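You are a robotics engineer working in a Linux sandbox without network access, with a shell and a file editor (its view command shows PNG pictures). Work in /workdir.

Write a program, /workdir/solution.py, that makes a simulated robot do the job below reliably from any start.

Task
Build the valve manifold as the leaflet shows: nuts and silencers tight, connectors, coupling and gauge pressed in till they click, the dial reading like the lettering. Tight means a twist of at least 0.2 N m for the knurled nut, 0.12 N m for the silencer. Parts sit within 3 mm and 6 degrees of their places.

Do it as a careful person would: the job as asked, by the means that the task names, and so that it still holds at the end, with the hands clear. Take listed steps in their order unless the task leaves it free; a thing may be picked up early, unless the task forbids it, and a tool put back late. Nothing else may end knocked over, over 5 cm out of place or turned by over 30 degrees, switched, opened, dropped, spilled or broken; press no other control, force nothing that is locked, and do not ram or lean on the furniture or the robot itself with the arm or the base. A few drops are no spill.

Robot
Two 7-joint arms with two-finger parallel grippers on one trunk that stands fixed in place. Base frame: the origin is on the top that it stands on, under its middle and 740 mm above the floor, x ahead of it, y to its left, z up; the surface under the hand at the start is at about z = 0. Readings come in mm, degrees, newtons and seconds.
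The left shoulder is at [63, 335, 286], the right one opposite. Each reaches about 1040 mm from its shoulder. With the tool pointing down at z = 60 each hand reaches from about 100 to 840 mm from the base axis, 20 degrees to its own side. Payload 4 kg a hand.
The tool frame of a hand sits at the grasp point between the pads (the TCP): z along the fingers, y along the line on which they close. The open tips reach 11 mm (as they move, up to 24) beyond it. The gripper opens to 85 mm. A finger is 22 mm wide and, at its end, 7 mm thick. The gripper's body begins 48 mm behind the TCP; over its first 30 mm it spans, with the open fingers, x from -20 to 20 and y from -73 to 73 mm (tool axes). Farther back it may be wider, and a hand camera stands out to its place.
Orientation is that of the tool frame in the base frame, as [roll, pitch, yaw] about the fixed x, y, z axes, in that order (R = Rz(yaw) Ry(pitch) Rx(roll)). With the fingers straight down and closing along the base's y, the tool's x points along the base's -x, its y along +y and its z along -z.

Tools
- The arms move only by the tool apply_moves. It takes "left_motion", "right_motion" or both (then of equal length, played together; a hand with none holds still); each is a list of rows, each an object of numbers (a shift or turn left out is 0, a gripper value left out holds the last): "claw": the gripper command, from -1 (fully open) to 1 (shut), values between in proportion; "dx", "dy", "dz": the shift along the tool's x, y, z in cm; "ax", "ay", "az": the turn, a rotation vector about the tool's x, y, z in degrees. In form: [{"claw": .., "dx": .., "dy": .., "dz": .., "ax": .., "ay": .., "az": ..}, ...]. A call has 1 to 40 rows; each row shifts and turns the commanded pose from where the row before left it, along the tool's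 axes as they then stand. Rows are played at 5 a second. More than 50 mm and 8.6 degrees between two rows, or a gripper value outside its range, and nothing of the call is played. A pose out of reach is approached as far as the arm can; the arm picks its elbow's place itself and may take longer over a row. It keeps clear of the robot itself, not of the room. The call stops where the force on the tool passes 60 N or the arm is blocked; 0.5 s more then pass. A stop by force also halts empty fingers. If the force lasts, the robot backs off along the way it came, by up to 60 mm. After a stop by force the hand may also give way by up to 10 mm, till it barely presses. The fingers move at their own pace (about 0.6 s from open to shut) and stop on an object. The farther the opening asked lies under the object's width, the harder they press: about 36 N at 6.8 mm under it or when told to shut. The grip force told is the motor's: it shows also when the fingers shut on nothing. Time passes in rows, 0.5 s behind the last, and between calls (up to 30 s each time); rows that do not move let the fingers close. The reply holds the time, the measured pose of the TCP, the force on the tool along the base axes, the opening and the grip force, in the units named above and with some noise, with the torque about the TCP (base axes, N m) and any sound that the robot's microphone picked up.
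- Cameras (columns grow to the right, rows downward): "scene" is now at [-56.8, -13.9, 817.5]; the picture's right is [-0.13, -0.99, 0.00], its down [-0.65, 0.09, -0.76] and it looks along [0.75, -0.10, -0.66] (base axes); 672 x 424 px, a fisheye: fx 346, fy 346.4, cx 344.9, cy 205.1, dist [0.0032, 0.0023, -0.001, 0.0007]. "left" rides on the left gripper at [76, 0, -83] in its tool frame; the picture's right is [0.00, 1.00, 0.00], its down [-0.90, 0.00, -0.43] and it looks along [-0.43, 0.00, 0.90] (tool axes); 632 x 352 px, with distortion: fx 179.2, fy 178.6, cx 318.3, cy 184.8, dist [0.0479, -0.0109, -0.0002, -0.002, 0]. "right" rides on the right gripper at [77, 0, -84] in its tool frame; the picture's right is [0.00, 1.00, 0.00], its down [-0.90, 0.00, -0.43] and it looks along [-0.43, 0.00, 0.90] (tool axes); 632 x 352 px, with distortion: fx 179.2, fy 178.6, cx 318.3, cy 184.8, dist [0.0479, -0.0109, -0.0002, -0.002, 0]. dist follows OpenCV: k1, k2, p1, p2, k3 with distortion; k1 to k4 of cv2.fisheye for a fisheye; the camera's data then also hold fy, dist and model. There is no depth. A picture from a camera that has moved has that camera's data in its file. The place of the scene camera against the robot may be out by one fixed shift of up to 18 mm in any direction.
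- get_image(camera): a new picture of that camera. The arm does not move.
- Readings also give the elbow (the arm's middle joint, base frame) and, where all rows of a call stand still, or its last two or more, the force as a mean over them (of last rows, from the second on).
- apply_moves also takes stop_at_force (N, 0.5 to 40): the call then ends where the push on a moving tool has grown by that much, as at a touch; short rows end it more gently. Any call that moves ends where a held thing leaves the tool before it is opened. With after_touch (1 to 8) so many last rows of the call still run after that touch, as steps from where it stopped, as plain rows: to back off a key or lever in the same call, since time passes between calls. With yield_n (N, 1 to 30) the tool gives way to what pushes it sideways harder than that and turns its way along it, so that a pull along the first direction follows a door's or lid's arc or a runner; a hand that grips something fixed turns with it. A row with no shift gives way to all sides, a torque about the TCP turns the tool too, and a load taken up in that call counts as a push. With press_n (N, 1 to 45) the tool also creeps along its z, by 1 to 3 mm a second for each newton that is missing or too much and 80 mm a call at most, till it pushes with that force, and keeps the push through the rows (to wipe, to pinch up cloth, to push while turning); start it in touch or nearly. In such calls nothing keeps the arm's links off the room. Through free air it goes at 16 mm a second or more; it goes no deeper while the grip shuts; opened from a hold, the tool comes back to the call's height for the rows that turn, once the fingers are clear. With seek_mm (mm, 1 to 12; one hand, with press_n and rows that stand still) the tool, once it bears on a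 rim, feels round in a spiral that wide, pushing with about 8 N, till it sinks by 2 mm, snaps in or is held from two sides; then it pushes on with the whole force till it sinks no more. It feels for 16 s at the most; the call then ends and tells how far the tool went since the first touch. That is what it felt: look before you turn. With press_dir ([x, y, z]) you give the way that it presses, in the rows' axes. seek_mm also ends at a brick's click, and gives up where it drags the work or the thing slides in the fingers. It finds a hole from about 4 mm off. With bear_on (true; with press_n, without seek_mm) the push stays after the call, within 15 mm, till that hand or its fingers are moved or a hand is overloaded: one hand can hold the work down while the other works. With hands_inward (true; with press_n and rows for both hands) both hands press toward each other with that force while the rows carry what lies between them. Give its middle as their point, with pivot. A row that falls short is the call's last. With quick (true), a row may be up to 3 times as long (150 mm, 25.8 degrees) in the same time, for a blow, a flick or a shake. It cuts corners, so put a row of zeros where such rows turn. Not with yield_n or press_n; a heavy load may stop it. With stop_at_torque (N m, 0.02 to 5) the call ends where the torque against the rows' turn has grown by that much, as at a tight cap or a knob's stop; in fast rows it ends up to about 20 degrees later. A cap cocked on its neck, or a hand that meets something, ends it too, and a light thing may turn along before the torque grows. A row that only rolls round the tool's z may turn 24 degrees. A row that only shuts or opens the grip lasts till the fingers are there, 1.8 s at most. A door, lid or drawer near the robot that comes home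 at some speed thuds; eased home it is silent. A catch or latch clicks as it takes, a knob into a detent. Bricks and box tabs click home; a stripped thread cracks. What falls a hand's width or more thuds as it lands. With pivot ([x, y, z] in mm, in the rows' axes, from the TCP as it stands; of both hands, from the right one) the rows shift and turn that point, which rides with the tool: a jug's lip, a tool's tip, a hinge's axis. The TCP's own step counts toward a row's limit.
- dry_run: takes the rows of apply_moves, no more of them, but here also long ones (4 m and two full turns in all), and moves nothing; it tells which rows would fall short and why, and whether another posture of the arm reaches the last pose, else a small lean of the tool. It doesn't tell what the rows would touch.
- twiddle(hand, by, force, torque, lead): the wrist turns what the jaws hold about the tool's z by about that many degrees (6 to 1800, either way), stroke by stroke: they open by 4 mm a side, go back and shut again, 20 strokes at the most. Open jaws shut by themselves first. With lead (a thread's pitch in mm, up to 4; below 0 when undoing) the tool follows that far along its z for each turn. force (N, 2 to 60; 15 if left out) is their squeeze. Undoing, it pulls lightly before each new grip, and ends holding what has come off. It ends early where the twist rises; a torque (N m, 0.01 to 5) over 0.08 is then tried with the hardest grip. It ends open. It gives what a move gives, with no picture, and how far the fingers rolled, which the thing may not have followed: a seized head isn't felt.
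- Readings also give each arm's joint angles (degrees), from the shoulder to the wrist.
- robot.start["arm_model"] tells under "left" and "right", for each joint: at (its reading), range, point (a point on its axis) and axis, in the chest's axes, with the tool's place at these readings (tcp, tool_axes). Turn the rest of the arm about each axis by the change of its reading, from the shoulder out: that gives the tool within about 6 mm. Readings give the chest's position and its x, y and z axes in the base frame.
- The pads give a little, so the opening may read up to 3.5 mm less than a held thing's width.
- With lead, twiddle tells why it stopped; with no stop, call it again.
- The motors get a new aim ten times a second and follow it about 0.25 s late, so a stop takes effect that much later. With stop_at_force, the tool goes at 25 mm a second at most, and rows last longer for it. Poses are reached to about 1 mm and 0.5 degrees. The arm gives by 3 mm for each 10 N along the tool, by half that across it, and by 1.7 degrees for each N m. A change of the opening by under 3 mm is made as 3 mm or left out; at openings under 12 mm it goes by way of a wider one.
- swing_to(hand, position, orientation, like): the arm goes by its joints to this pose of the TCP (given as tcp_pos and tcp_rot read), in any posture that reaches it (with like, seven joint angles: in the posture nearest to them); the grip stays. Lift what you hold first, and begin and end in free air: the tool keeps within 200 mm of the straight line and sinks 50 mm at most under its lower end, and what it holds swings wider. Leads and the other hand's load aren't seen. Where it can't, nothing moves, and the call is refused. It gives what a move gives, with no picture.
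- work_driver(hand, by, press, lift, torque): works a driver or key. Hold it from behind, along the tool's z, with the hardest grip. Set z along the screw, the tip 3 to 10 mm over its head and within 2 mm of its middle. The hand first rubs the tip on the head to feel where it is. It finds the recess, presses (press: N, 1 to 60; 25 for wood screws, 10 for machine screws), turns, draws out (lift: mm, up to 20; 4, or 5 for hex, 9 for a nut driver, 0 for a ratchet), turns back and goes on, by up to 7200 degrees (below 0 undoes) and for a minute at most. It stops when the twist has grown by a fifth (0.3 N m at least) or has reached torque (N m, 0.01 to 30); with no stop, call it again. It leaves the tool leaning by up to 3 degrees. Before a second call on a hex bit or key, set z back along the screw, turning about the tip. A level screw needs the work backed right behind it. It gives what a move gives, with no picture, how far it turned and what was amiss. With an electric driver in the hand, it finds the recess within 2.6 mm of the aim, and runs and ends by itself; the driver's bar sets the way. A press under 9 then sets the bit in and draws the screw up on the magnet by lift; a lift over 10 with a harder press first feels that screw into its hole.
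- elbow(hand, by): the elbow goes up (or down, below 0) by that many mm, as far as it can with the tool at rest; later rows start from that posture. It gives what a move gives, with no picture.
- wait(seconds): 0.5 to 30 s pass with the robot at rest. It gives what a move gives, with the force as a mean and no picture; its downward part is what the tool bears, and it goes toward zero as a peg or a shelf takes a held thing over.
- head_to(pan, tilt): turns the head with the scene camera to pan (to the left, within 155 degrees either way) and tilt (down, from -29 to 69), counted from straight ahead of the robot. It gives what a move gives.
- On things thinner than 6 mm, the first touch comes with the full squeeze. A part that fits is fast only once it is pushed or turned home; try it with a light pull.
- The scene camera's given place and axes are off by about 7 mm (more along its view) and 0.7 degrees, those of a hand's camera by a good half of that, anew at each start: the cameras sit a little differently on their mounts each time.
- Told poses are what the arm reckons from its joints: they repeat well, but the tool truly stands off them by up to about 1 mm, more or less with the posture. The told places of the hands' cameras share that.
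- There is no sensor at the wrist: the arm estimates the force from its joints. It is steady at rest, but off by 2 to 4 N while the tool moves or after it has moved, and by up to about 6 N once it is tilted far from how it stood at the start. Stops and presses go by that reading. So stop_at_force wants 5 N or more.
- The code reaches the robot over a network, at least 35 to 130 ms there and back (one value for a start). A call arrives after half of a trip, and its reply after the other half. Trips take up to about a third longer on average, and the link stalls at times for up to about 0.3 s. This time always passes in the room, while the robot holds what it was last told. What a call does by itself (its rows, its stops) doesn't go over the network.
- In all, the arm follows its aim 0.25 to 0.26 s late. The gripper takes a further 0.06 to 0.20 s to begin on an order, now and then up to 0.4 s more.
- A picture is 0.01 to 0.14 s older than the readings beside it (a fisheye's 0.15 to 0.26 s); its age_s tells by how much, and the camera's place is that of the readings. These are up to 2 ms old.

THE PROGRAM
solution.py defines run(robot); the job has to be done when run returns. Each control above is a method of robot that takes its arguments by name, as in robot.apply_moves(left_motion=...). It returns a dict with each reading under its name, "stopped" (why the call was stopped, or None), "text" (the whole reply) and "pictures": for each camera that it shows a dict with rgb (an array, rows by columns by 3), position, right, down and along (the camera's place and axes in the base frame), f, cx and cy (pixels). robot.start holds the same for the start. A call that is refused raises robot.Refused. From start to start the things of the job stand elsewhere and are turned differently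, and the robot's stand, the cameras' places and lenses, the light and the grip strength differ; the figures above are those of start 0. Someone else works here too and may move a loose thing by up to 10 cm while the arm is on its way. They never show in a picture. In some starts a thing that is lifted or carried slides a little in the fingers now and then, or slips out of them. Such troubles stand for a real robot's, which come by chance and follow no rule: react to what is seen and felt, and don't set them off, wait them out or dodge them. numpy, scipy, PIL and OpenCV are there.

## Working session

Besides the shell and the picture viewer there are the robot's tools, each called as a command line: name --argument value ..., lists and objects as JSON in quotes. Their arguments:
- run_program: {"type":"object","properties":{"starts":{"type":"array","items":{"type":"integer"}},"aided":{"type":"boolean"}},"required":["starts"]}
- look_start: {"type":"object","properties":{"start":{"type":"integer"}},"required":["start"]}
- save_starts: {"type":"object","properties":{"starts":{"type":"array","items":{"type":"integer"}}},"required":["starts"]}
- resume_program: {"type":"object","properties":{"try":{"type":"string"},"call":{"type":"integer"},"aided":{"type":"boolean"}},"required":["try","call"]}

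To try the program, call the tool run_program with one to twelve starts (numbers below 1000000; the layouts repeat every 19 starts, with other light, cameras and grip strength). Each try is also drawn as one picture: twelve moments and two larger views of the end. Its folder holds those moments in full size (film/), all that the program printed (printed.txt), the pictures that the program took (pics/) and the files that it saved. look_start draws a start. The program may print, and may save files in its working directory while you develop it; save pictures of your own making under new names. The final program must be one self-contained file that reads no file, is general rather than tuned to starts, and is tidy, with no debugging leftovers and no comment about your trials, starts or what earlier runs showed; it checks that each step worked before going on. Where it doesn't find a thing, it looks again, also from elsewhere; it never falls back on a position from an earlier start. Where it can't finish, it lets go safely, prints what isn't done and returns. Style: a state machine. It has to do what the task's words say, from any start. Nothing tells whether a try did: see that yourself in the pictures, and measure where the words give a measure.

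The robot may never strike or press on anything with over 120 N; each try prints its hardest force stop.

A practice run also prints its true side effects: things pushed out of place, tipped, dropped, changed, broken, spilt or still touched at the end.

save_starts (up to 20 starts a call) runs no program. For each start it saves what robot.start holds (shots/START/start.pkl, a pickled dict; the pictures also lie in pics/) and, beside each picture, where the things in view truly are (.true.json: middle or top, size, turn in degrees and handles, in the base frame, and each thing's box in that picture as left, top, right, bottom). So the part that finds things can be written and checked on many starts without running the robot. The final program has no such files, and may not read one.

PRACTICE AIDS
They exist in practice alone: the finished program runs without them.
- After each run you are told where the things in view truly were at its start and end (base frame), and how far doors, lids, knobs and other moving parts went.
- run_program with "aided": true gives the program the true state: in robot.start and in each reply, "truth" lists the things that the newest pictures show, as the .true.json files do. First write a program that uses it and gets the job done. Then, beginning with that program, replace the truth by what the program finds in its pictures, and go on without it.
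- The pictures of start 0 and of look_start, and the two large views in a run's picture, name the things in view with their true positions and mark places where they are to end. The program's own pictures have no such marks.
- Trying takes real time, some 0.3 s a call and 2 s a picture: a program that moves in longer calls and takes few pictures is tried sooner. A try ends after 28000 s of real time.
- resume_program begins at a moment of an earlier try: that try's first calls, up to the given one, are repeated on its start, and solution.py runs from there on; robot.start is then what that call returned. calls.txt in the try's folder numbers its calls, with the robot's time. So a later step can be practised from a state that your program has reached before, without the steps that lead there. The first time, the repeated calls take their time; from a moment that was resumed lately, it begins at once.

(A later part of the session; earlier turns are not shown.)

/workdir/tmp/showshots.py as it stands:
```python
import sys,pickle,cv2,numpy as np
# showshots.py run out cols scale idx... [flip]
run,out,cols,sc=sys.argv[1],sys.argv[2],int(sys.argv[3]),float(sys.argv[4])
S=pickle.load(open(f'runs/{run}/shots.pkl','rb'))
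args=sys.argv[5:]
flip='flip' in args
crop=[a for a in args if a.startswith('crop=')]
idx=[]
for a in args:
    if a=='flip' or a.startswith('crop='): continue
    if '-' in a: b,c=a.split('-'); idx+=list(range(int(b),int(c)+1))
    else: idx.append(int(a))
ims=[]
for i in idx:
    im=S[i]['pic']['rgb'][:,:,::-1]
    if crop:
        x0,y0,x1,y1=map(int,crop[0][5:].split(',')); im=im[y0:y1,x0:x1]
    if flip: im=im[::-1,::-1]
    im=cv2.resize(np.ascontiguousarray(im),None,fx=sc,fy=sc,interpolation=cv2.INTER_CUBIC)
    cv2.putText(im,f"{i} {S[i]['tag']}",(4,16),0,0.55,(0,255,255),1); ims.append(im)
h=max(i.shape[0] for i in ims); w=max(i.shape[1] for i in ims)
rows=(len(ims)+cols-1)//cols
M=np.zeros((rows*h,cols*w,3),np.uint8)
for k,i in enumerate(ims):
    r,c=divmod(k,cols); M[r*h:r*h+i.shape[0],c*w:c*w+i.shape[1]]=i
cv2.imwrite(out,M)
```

View /workdir/tmp/m.png

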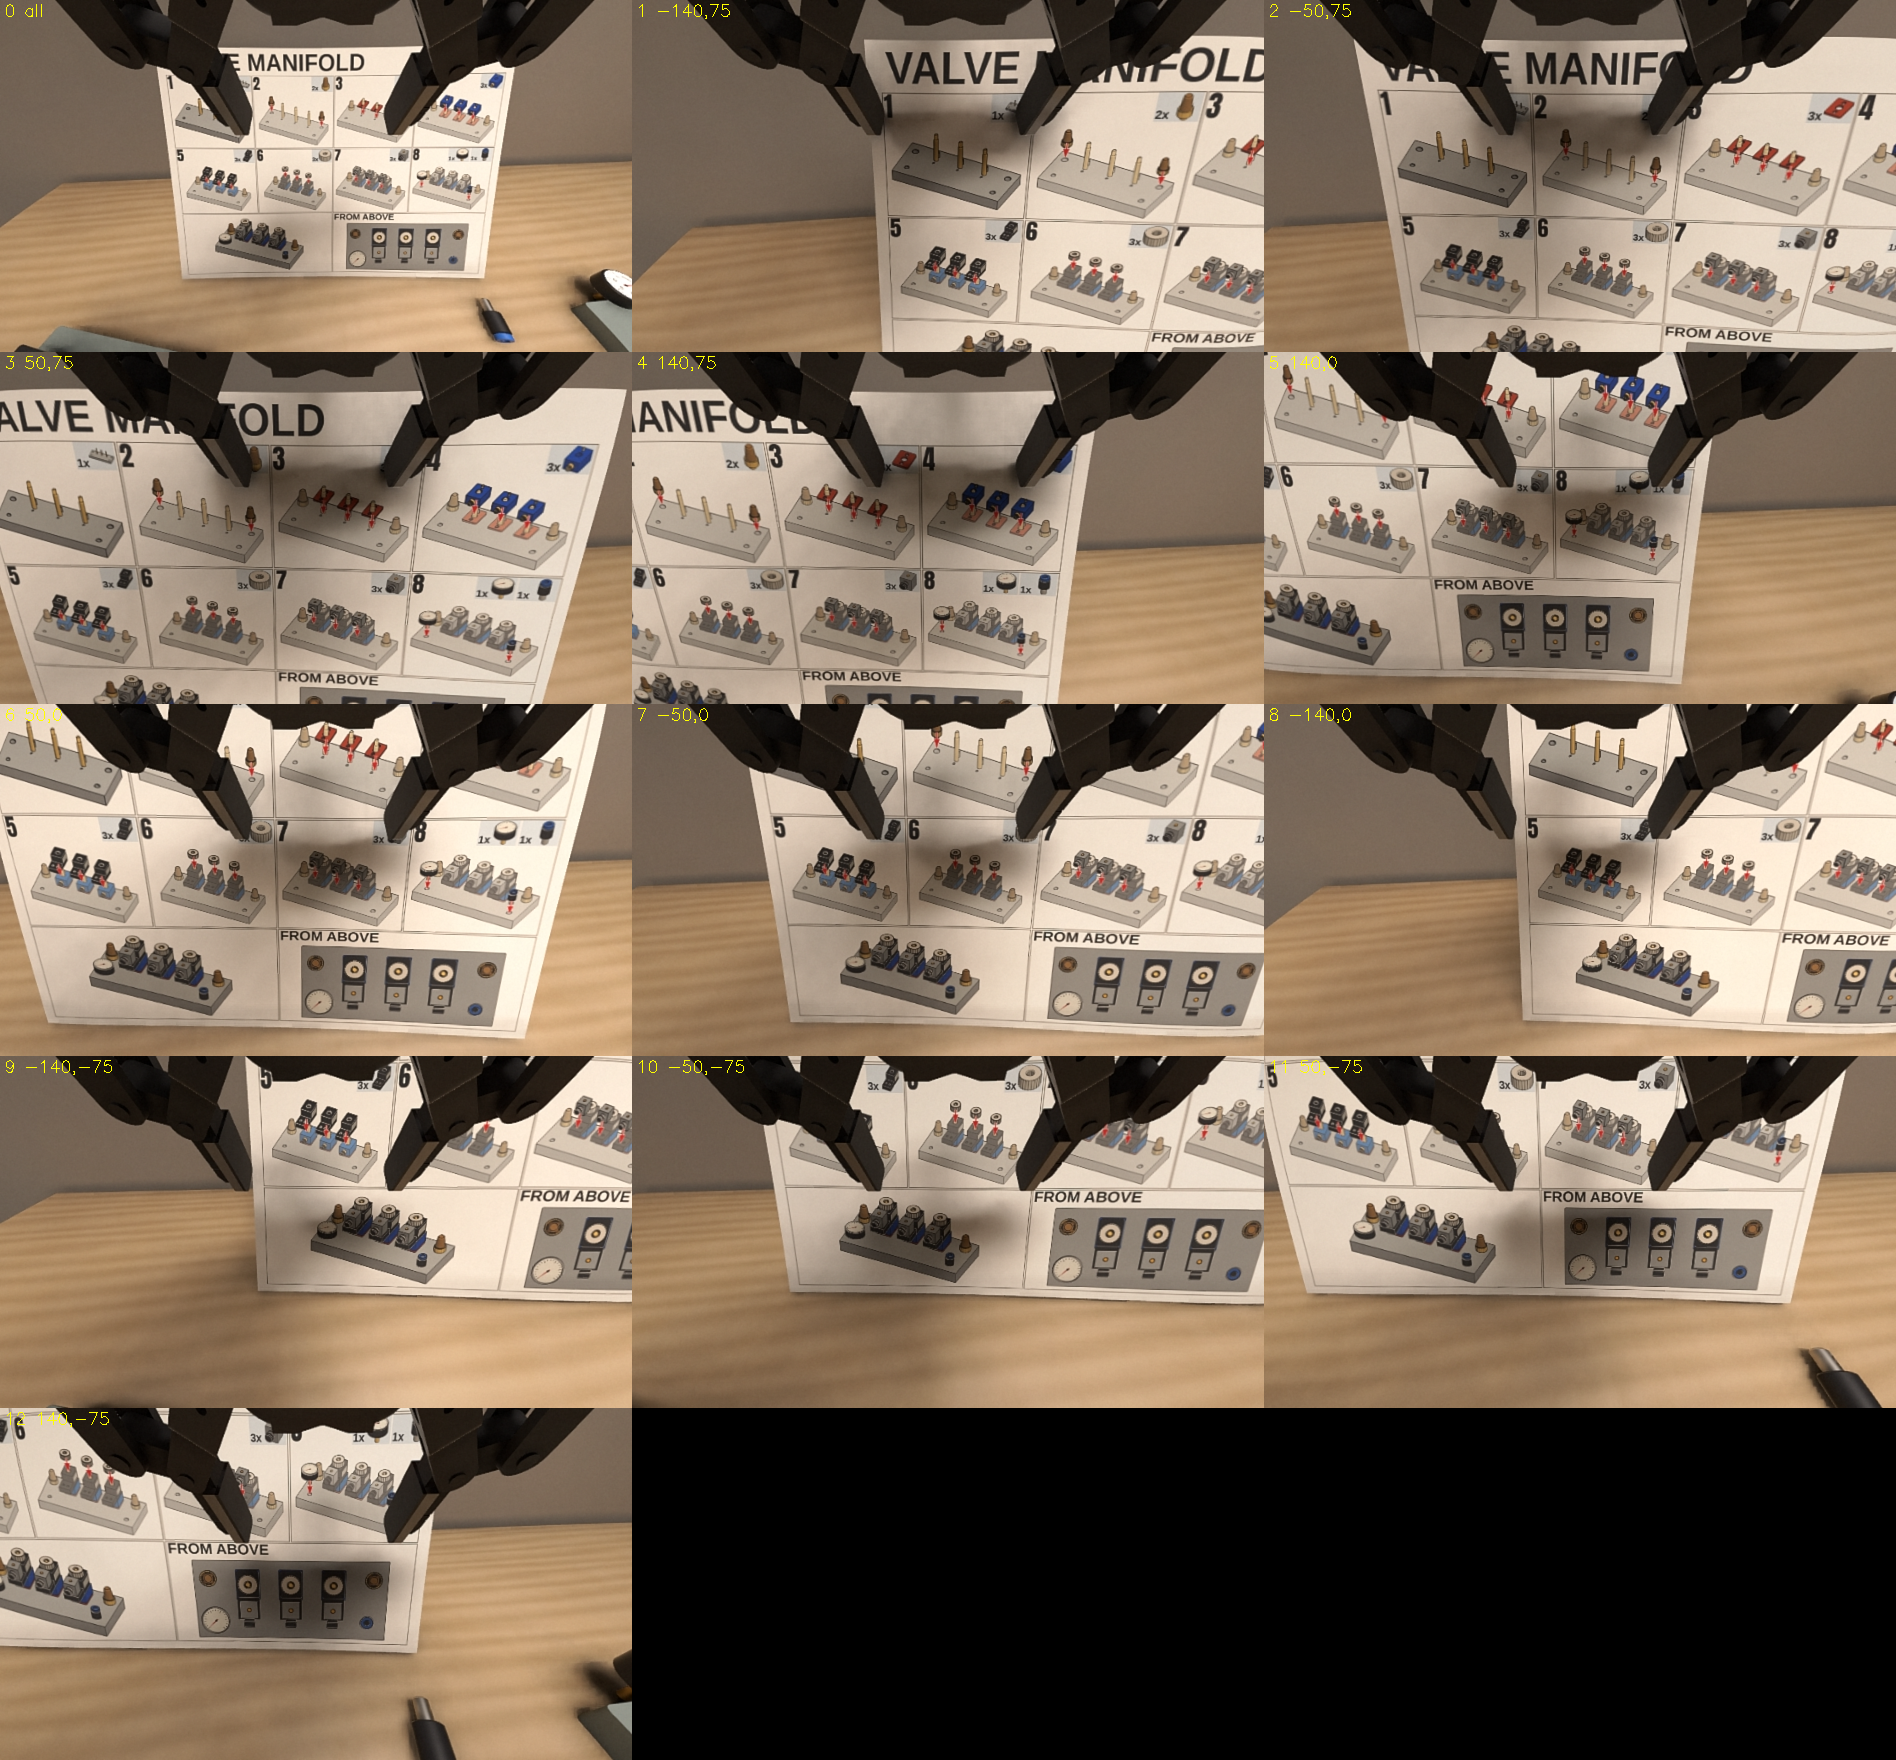

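```bash
cd /workdir; python3 tmp/showshots.py 003_start1 tmp/m.png 1 4 6 flip crop=100,20,600,260; python3 tmp/showshots.py 003_start1 tmp/m2.png 3 1 13-27 flip
```

```text
(no output)
```

View /workdir/tmp/m.png

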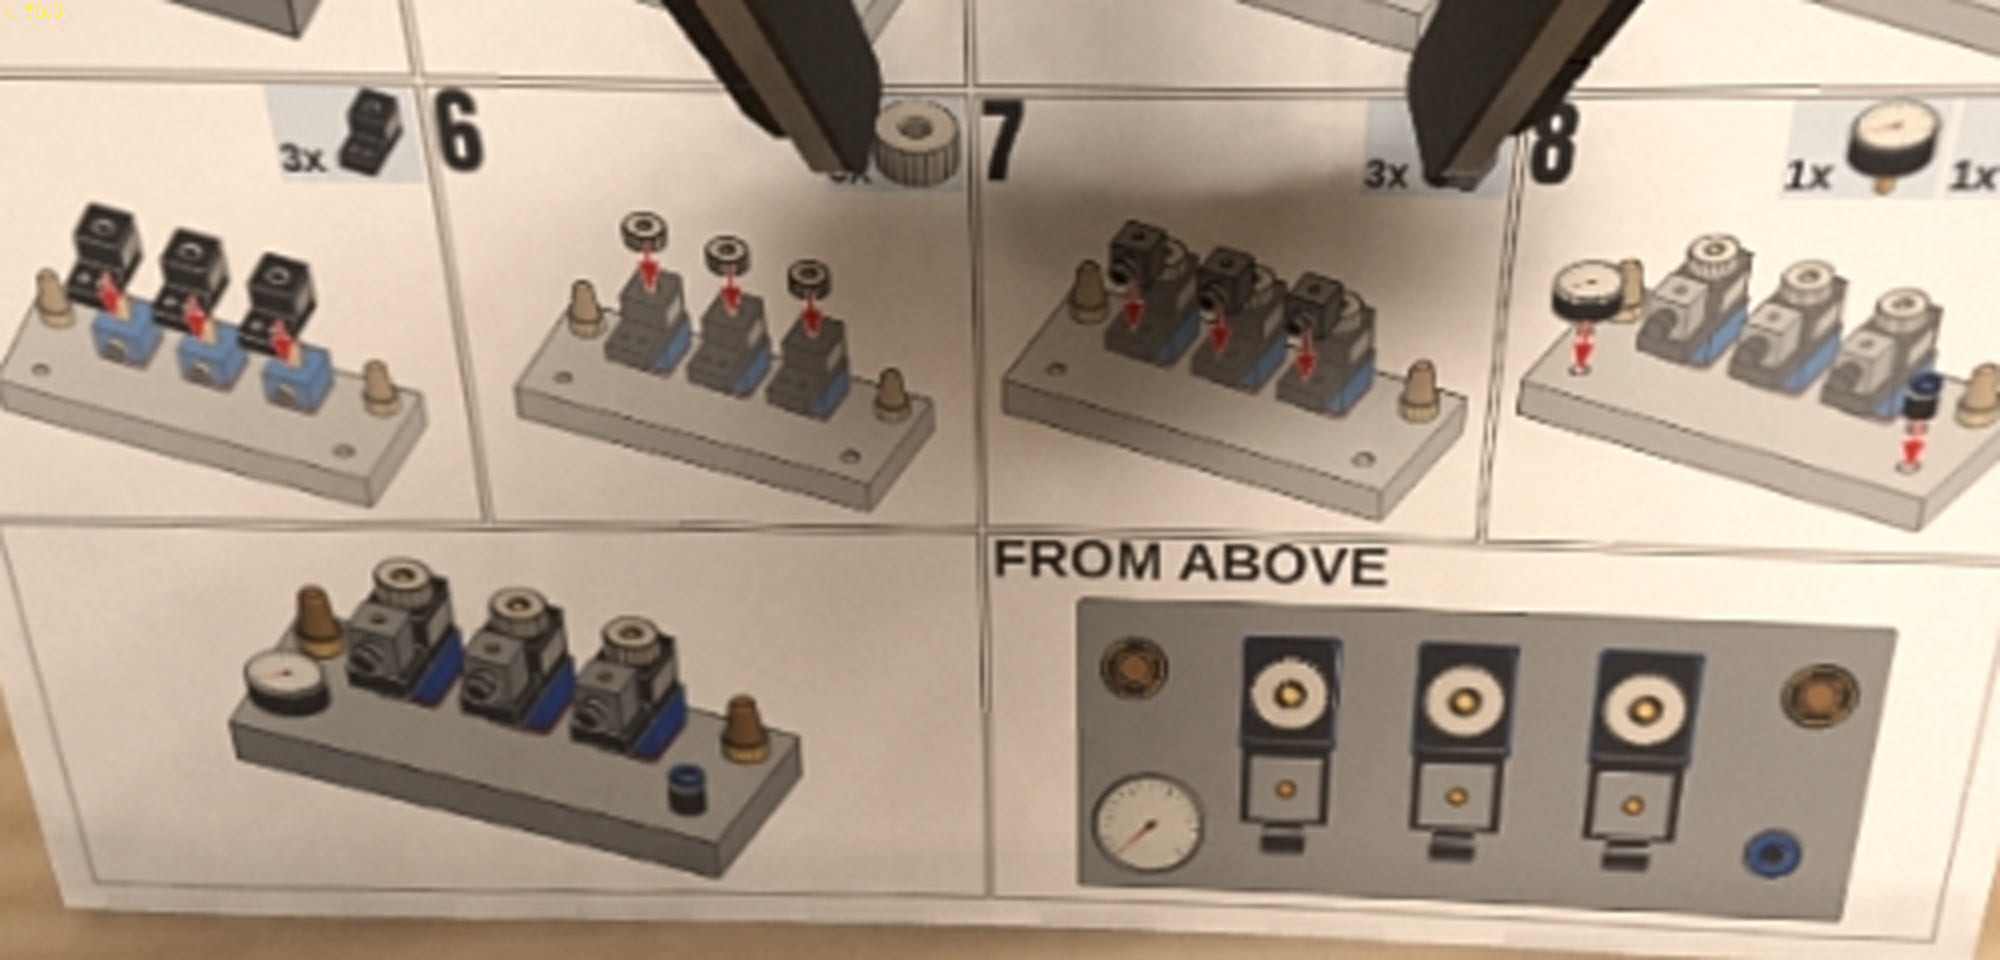

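View /workdir/tmp/m2.png

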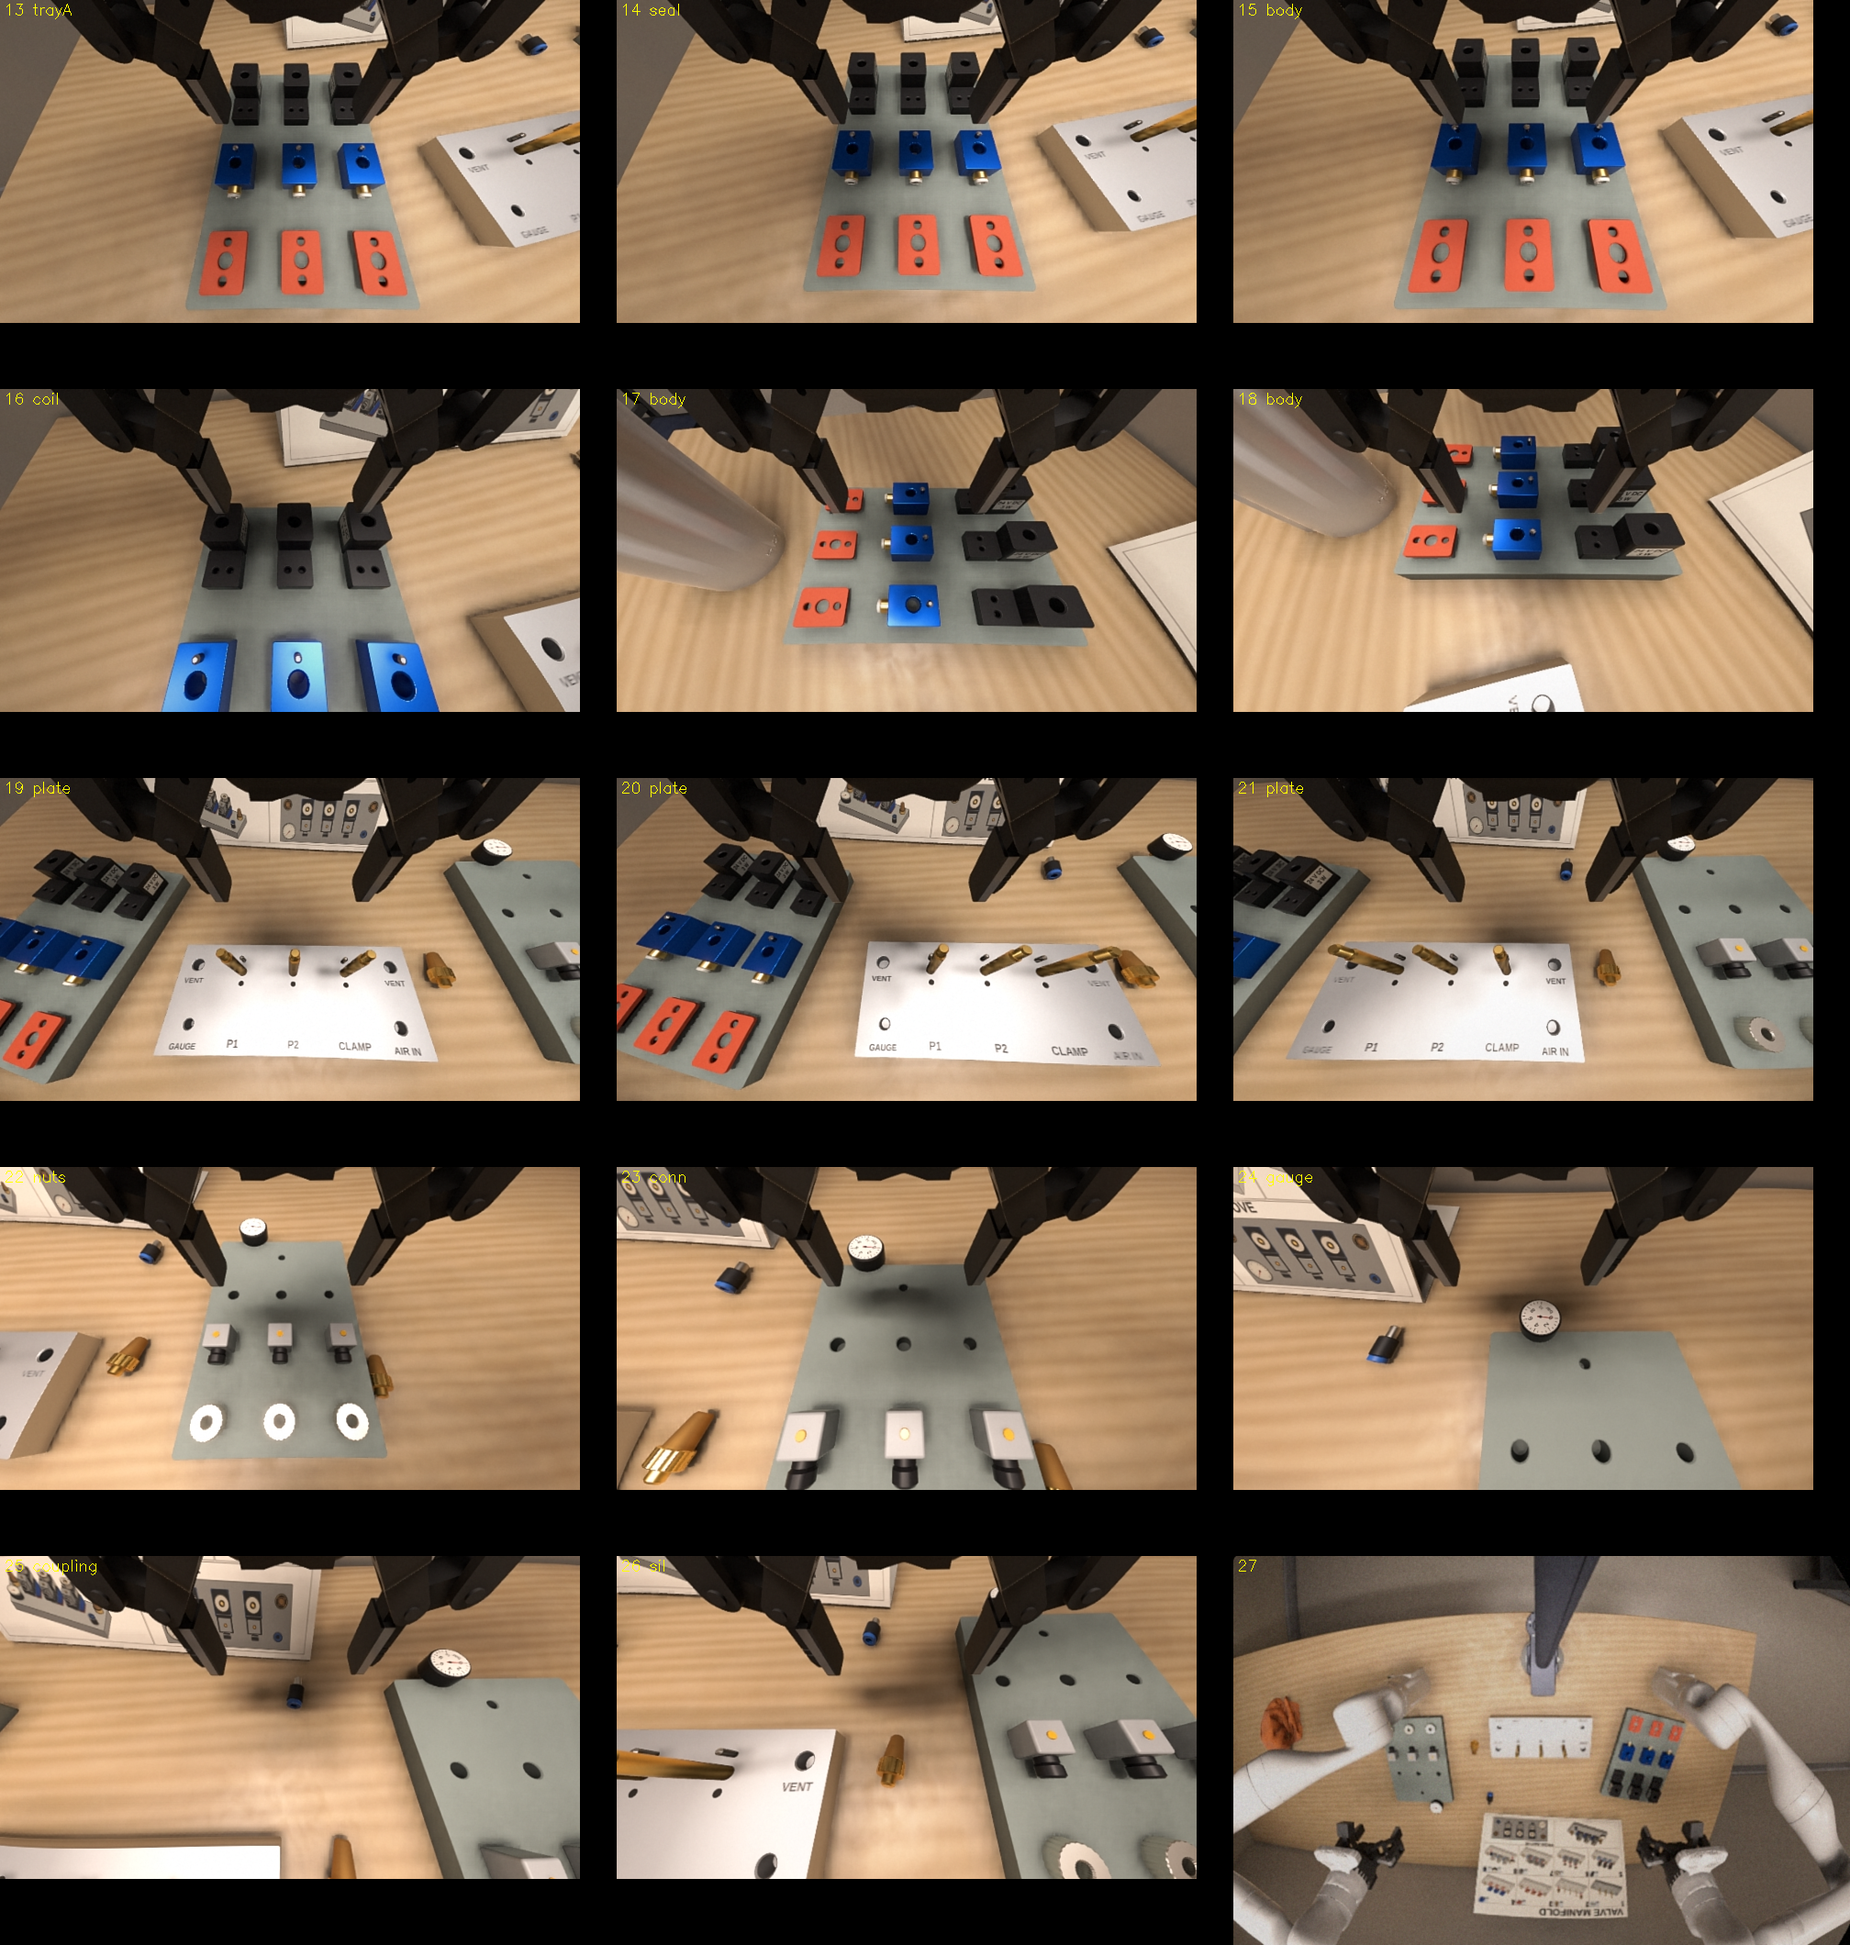

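```bash
cd /workdir; python3 - <<'E'
import pickle
S=pickle.load(open('runs/003_start1/shots.pkl','rb'))
print(S[24].keys()); print(S[24]['text'])
for i in (21,24,25,26):
    print(i,S[i]['tag'],S[i]['left_tcp_pos'],S[i]['right_tcp_pos'])
    T=S[i]['truth']
    for t in (T['things'] if isinstance(T,dict) else T): print('   ',t)
for i in range(13,27): print(i, S[i][S[i]['cam']+'_tcp_pos'],S[i][S[i]['cam']+'_tcp_rot'],S[i][S[i]['cam']+'_joint angles'])
E
python3 tmp/showshots.py 003_start1 tmp/m.png 2 3 16 17 24 26 flip crop=150,0,480,250
```

```text
dict_keys(['stopped', 'text', 'taken', 'truth', 'time', 'left_tcp_pos', 'left_tcp_rot', 'left_wrist_force', 'left_wrist_torque', 'left_gripper_width', 'left_grasp_force', 'left_joint angles', 'left_elbow', 'right_tcp_pos', 'right_tcp_rot', 'right_wrist_force', 'right_wrist_torque', 'right_gripper_width', 'right_grasp_force', 'right_joint angles', 'right_elbow', "right joints allow a turn about the tool's z of", 'chest position', 'chest axes', 'head pan, tilt', 'pic', 'cam', 'tag'])
taken
21 plate [260.0, -80.8, 129.0] [299.8, -400.1, 300.0]
    {'name': 'valve manifold', 'centre': [204.0, -4.0, 49.0], 'size': [260.0, 110.0, 97.0], 'yaw': -91.0, 'tilt': 0, 'foot_top_z': [0.0, 97.0]}
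    {'name': 'seal plate', 'centre': [189.0, 361.0, 31.0], 'size': [32.0, 42.0, 4.0], 'yaw': -102.0, 'tilt': 0, 'foot_top_z': [29.0, 33.0]}
    {'name': 'valve body', 'centre': [262.0, 346.0, 37.0], 'size': [32.0, 52.0, 29.0], 'yaw': -102.0, 'tilt': 0, 'foot_top_z': [22.0, 51.0]}
    {'name': 'solenoid coil', 'centre': [358.0, 326.0, 38.0], 'size': [30.0, 70.0, 32.0], 'yaw': -102.0, 'tilt': 0, 'foot_top_z': [22.0, 54.0]}
    {'name': 'seal plate', 'centre': [177.0, 301.0, 31.0], 'size': [32.0, 42.0, 4.0], 'yaw': -102.0, 'tilt': 0, 'foot_top_z': [29.0, 33.0]}
    {'name': 'valve body', 'centre': [250.0, 286.0, 37.0], 'size': [32.0, 52.0, 29.0], 'yaw': -102.0, 'tilt': 0, 'foot_top_z': [22.0, 51.0]}
    {'name': 'solenoid coil', 'centre': [346.0, 266.0, 38.0], 'size': [30.0, 70.0, 32.0], 'yaw': -102.0, 'tilt': 0, 'foot_top_z': [22.0, 54.0]}
    {'name': 'seal plate', 'centre': [164.0, 242.0, 31.0], 'size': [32.0, 42.0, 4.0], 'yaw': -102.0, 'tilt': 0, 'foot_top_z': [29.0, 33.0]}
    {'name': 'valve body', 'centre': [237.0, 226.0, 37.0], 'size': [32.0, 52.0, 29.0], 'yaw': -102.0, 'tilt': 0, 'foot_top_z': [22.0, 51.0]}
    {'name': 'solenoid coil', 'centre': [333.0, 206.0, 38.0], 'size': [30.0, 70.0, 32.0], 'yaw': -102.0, 'tilt': 0, 'foot_top_z': [22.0, 54.0]}
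    {'name': 'knurled nut', 'centre': [172.0, -289.0, 29.0], 'size': [25.0, 25.0, 13.0], 'yaw': -180.0, 'tilt': 0, 'foot_top_z': [22.0, 35.0]}
    {'name': 'coil connector', 'centre': [238.0, -289.0, 31.0], 'size': [24.0, 38.0, 36.0], 'yaw': -90.0, 'tilt': 0, 'foot_top_z': [13.0, 49.0]}
    {'name': 'knurled nut', 'centre': [172.0, -350.0, 29.0], 'size': [25.0, 25.0, 13.0], 'yaw': -180.0, 'tilt': 0, 'foot_top_z': [22.0, 35.0]}
    {'name': 'coil connector', 'centre': [238.0, -350.0, 31.0], 'size': [24.0, 38.0, 36.0], 'yaw': -90.0, 'tilt': 0, 'foot_top_z': [13.0, 49.0]}
    {'name': 'knurled nut', 'centre': [172.0, -411.0, 29.0], 'size': [25.0, 25.0, 13.0], 'yaw': -180.0, 'tilt': 0, 'foot_top_z': [22.0, 35.0]}
    {'name': 'coil connector', 'centre': [238.0, -411.0, 31.0], 'size': [24.0, 38.0, 36.0], 'yaw': -90.0, 'tilt': 0, 'foot_top_z': [13.0, 49.0]}
24 gauge [297.5, 249.2, 300.0] [420.9, -290.0, 99.4]
    {'name': 'valve manifold', 'centre': [204.0, -4.0, 49.0], 'size': [260.0, 110.0, 97.0], 'yaw': -91.0, 'tilt': 0, 'foot_top_z': [0.0, 97.0]}
    {'name': 'seal plate', 'centre': [189.0, 361.0, 31.0], 'size': [32.0, 42.0, 4.0], 'yaw': -102.0, 'tilt': 0, 'foot_top_z': [29.0, 33.0]}
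    {'name': 'valve body', 'centre': [262.0, 346.0, 37.0], 'size': [32.0, 52.0, 29.0], 'yaw': -102.0, 'tilt': 0, 'foot_top_z': [22.0, 51.0]}
    {'name': 'solenoid coil', 'centre': [358.0, 326.0, 38.0], 'size': [30.0, 70.0, 32.0], 'yaw': -102.0, 'tilt': 0, 'foot_top_z': [22.0, 54.0]}
    {'name': 'seal plate', 'centre': [177.0, 301.0, 31.0], 'size': [32.0, 42.0, 4.0], 'yaw': -102.0, 'tilt': 0, 'foot_top_z': [29.0, 33.0]}
    {'name': 'valve body', 'centre': [250.0, 286.0, 37.0], 'size': [32.0, 52.0, 29.0], 'yaw': -102.0, 'tilt': 0, 'foot_top_z': [22.0, 51.0]}
    {'name': 'solenoid coil', 'centre': [346.0, 266.0, 38.0], 'size': [30.0, 70.0, 32.0], 'yaw': -102.0, 'tilt': 0, 'foot_top_z': [22.0, 54.0]}
    {'name': 'seal plate', 'centre': [164.0, 242.0, 31.0], 'size': [32.0, 42.0, 4.0], 'yaw': -102.0, 'tilt': 0, 'foot_top_z': [29.0, 33.0]}
    {'name': 'valve body', 'centre': [237.0, 226.0, 37.0], 'size': [32.0, 52.0, 29.0], 'yaw': -102.0, 'tilt': 0, 'foot_top_z': [22.0, 51.0]}
    {'name': 'solenoid coil', 'centre': [333.0, 206.0, 38.0], 'size': [30.0, 70.0, 32.0], 'yaw': -102.0, 'tilt': 0, 'foot_top_z': [22.0, 54.0]}
    {'name': 'knurled nut', 'centre': [172.0, -289.0, 29.0], 'size': [25.0, 25.0, 13.0], 'yaw': -180.0, 'tilt': 0, 'foot_top_z': [22.0, 35.0]}
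    {'name': 'coil connector', 'centre': [238.0, -289.0, 31.0], 'size': [24.0, 38.0, 36.0], 'yaw': -90.0, 'tilt': 0, 'foot_top_z': [13.0, 49.0]}
    {'name': 'knurled nut', 'centre': [172.0, -350.0, 29.0], 'size': [25.0, 25.0, 13.0], 'yaw': -180.0, 'tilt': 0, 'foot_top_z': [22.0, 35.0]}
    {'name': 'coil connector', 'centre': [238.0, -350.0, 31.0], 'size': [24.0, 38.0, 36.0], 'yaw': -90.0, 'tilt': 0, 'foot_top_z': [13.0, 49.0]}
    {'name': 'coil connector', 'centre': [238.0, -411.0, 31.0], 'size': [24.0, 38.0, 36.0], 'yaw': -90.0, 'tilt': 0, 'foot_top_z': [13.0, 49.0]}
    {'name': 'silencer', 'centre': [235.0, -181.0, 11.0], 'size': [23.0, 23.0, 44.0], 'yaw': 32.0, 'tilt': 102, 'foot_top_z': [-7.0, 29.0]}
25 coupling [297.4, 249.2, 300.0] [370.8, -139.7, 99.9]
    {'name': 'valve manifold', 'centre': [204.0, -4.0, 49.0], 'size': [260.0, 110.0, 97.0], 'yaw': -91.0, 'tilt': 0, 'foot_top_z': [0.0, 97.0]}
    {'name': 'seal plate', 'centre': [189.0, 361.0, 31.0], 'size': [32.0, 42.0, 4.0], 'yaw': -102.0, 'tilt': 0, 'foot_top_z': [29.0, 33.0]}
    {'name': 'valve body', 'centre': [262.0, 346.0, 37.0], 'size': [32.0, 52.0, 29.0], 'yaw': -102.0, 'tilt': 0, 'foot_top_z': [22.0, 51.0]}
    {'name': 'solenoid coil', 'centre': [358.0, 326.0, 38.0], 'size': [30.0, 70.0, 32.0], 'yaw': -102.0, 'tilt': 0, 'foot_top_z': [22.0, 54.0]}
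    {'name': 'seal plate', 'centre': [177.0, 301.0, 31.0], 'size': [32.0, 42.0, 4.0], 'yaw': -102.0, 'tilt': 0, 'foot_top_z': [29.0, 33.0]}
    {'name': 'valve body', 'centre': [250.0, 286.0, 37.0], 'size': [32.0, 52.0, 29.0], 'yaw': -102.0, 'tilt': 0, 'foot_top_z': [22.0, 51.0]}
    {'name': 'solenoid coil', 'centre': [346.0, 266.0, 38.0], 'size': [30.0, 70.0, 32.0], 'yaw': -102.0, 'tilt': 0, 'foot_top_z': [22.0, 54.0]}
    {'name': 'seal plate', 'centre': [164.0, 242.0, 31.0], 'size': [32.0, 42.0, 4.0], 'yaw': -102.0, 'tilt': 0, 'foot_top_z': [29.0, 33.0]}
    {'name': 'valve body', 'centre': [237.0, 226.0, 37.0], 'size': [32.0, 52.0, 29.0], 'yaw': -102.0, 'tilt': 0, 'foot_top_z': [22.0, 51.0]}
    {'name': 'solenoid coil', 'centre': [333.0, 206.0, 38.0], 'size': [30.0, 70.0, 32.0], 'yaw': -102.0, 'tilt': 0, 'foot_top_z': [22.0, 54.0]}
    {'name': 'knurled nut', 'centre': [172.0, -289.0, 29.0], 'size': [25.0, 25.0, 13.0], 'yaw': -180.0, 'tilt': 0, 'foot_top_z': [22.0, 35.0]}
    {'name': 'coil connector', 'centre': [238.0, -289.0, 31.0], 'size': [24.0, 38.0, 36.0], 'yaw': -90.0, 'tilt': 0, 'foot_top_z': [13.0, 49.0]}
    {'name': 'knurled nut', 'centre': [172.0, -350.0, 29.0], 'size': [25.0, 25.0, 13.0], 'yaw': -180.0, 'tilt': 0, 'foot_top_z': [22.0, 35.0]}
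    {'name': 'coil connector', 'centre': [238.0, -350.0, 31.0], 'size': [24.0, 38.0, 36.0], 'yaw': -90.0, 'tilt': 0, 'foot_top_z': [13.0, 49.0]}
    {'name': 'coil connector', 'centre': [238.0, -411.0, 31.0], 'size': [24.0, 38.0, 36.0], 'yaw': -90.0, 'tilt': 0, 'foot_top_z': [13.0, 49.0]}
    {'name': 'silencer', 'centre': [235.0, -181.0, 11.0], 'size': [23.0, 23.0, 44.0], 'yaw': 32.0, 'tilt': 102, 'foot_top_z': [-7.0, 29.0]}
26 sil [297.5, 249.0, 299.9] [289.6, -190.3, 80.2]
    {'name': 'valve manifold', 'centre': [204.0, -4.0, 49.0], 'size': [260.0, 110.0, 97.0], 'yaw': -91.0, 'tilt': 0, 'foot_top_z': [0.0, 97.0]}
    {'name': 'seal plate', 'centre': [189.0, 361.0, 31.0], 'size': [32.0, 42.0, 4.0], 'yaw': -102.0, 'tilt': 0, 'foot_top_z': [29.0, 33.0]}
    {'name': 'valve body', 'centre': [262.0, 346.0, 37.0], 'size': [32.0, 52.0, 29.0], 'yaw': -102.0, 'tilt': 0, 'foot_top_z': [22.0, 51.0]}
    {'name': 'solenoid coil', 'centre': [358.0, 326.0, 38.0], 'size': [30.0, 70.0, 32.0], 'yaw': -102.0, 'tilt': 0, 'foot_top_z': [22.0, 54.0]}
    {'name': 'seal plate', 'centre': [177.0, 301.0, 31.0], 'size': [32.0, 42.0, 4.0], 'yaw': -102.0, 'tilt': 0, 'foot_top_z': [29.0, 33.0]}
    {'name': 'valve body', 'centre': [250.0, 286.0, 37.0], 'size': [32.0, 52.0, 29.0], 'yaw': -102.0, 'tilt': 0, 'foot_top_z': [22.0, 51.0]}
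    {'name': 'solenoid coil', 'centre': [346.0, 266.0, 38.0], 'size': [30.0, 70.0, 32.0], 'yaw': -102.0, 'tilt': 0, 'foot_top_z': [22.0, 54.0]}
    {'name': 'seal plate', 'centre': [164.0, 242.0, 31.0], 'size': [32.0, 42.0, 4.0], 'yaw': -102.0, 'tilt': 0, 'foot_top_z': [29.0, 33.0]}
    {'name': 'valve body', 'centre': [237.0, 226.0, 37.0], 'size': [32.0, 52.0, 29.0], 'yaw': -102.0, 'tilt': 0, 'foot_top_z': [22.0, 51.0]}
    {'name': 'solenoid coil', 'centre': [333.0, 206.0, 38.0], 'size': [30.0, 70.0, 32.0], 'yaw': -102.0, 'tilt': 0, 'foot_top_z': [22.0, 54.0]}
    {'name': 'knurled nut', 'centre': [172.0, -289.0, 29.0], 'size': [25.0, 25.0, 13.0], 'yaw': -180.0, 'tilt': 0, 'foot_top_z': [22.0, 35.0]}
    {'name': 'coil connector', 'centre': [238.0, -289.0, 31.0], 'size': [24.0, 38.0, 36.0], 'yaw': -90.0, 'tilt': 0, 'foot_top_z': [13.0, 49.0]}
    {'name': 'knurled nut', 'centre': [172.0, -350.0, 29.0], 'size': [25.0, 25.0, 13.0], 'yaw': -180.0, 'tilt': 0, 'foot_top_z': [22.0, 35.0]}
    {'name': 'coil connector', 'centre': [238.0, -350.0, 31.0], 'size': [24.0, 38.0, 36.0], 'yaw': -90.0, 'tilt': 0, 'foot_top_z': [13.0, 49.0]}
    {'name': 'coil connector', 'centre': [238.0, -411.0, 31.0], 'size': [24.0, 38.0, 36.0], 'yaw': -90.0, 'tilt': 0, 'foot_top_z': [13.0, 49.0]}
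    {'name': 'silencer', 'centre': [235.0, -181.0, 11.0], 'size': [23.0, 23.0, 44.0], 'yaw': 32.0, 'tilt': 102, 'foot_top_z': [-7.0, 29.0]}
13 [269.9, 290.0, 109.8] [-179.7, -0.2, 167.9] [-7.0, 11.1, -19.5, 142.7, 7.4, 27.1, 173.4]
14 [257.9, 292.6, 104.6] [-179.7, -0.2, 167.9] [-20.5, 13.0, -35.2, 144.8, 16.7, 25.7, 162.8]
15 [260.9, 285.6, 86.0] [179.8, -0.2, 168.0] [-41.7, 48.0, -86.2, 145.1, 65.0, 55.0, 98.2]
16 [359.6, 265.6, 90.4] [179.6, 0.0, 168.0] [-37.4, 53.2, -80.8, 128.1, 63.8, 62.3, 111.0]
17 [249.7, 285.7, 110.3] [-179.6, 0.5, -101.8] [-45.2, 24.6, -74.9, 145.0, 44.0, 36.4, 35.7]
18 [248.7, 229.2, 90.0] [-179.7, 0.5, -101.9] [-18.5, 26.9, -61.4, 143.9, 49.3, 32.4, 17.3]
19 [259.7, -0.8, 139.3] [179.7, 0.2, -179.8] [13.8, 47.3, -74.8, 110.5, 51.5, 65.7, 70.2]
20 [259.4, 79.7, 129.9] [179.9, 0.3, -179.8] [0.5, 43.7, -78.8, 123.0, 52.1, 59.8, 71.7]
21 [260.0, -80.8, 129.0] [179.7, 0.2, -179.8] [25.8, 52.6, -69.6, 97.8, 52.9, 69.5, 70.2]
22 [265.4, -357.0, 119.0] [-179.9, 0.0, 180.0] [108.0, -46.2, 80.7, 145.1, 55.4, 60.0, 112.8]
23 [340.3, -350.0, 89.2] [179.9, 0.0, -179.9] [120.5, -52.4, 95.5, 135.7, 64.7, 60.7, 112.5]
24 [420.9, -290.0, 99.4] [180.0, 0.0, 180.0] [135.9, -54.4, 100.2, 120.8, 61.9, 65.1, 112.9]
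25 [370.8, -139.7, 99.9] [180.0, 0.1, 180.0] [161.8, -51.0, 103.8, 120.6, 59.5, 61.3, 90.5]
26 [289.6, -190.3, 80.2] [179.9, 0.1, 180.0] [157.0, -46.6, 102.3, 138.6, 64.7, 51.8, 78.2]
```

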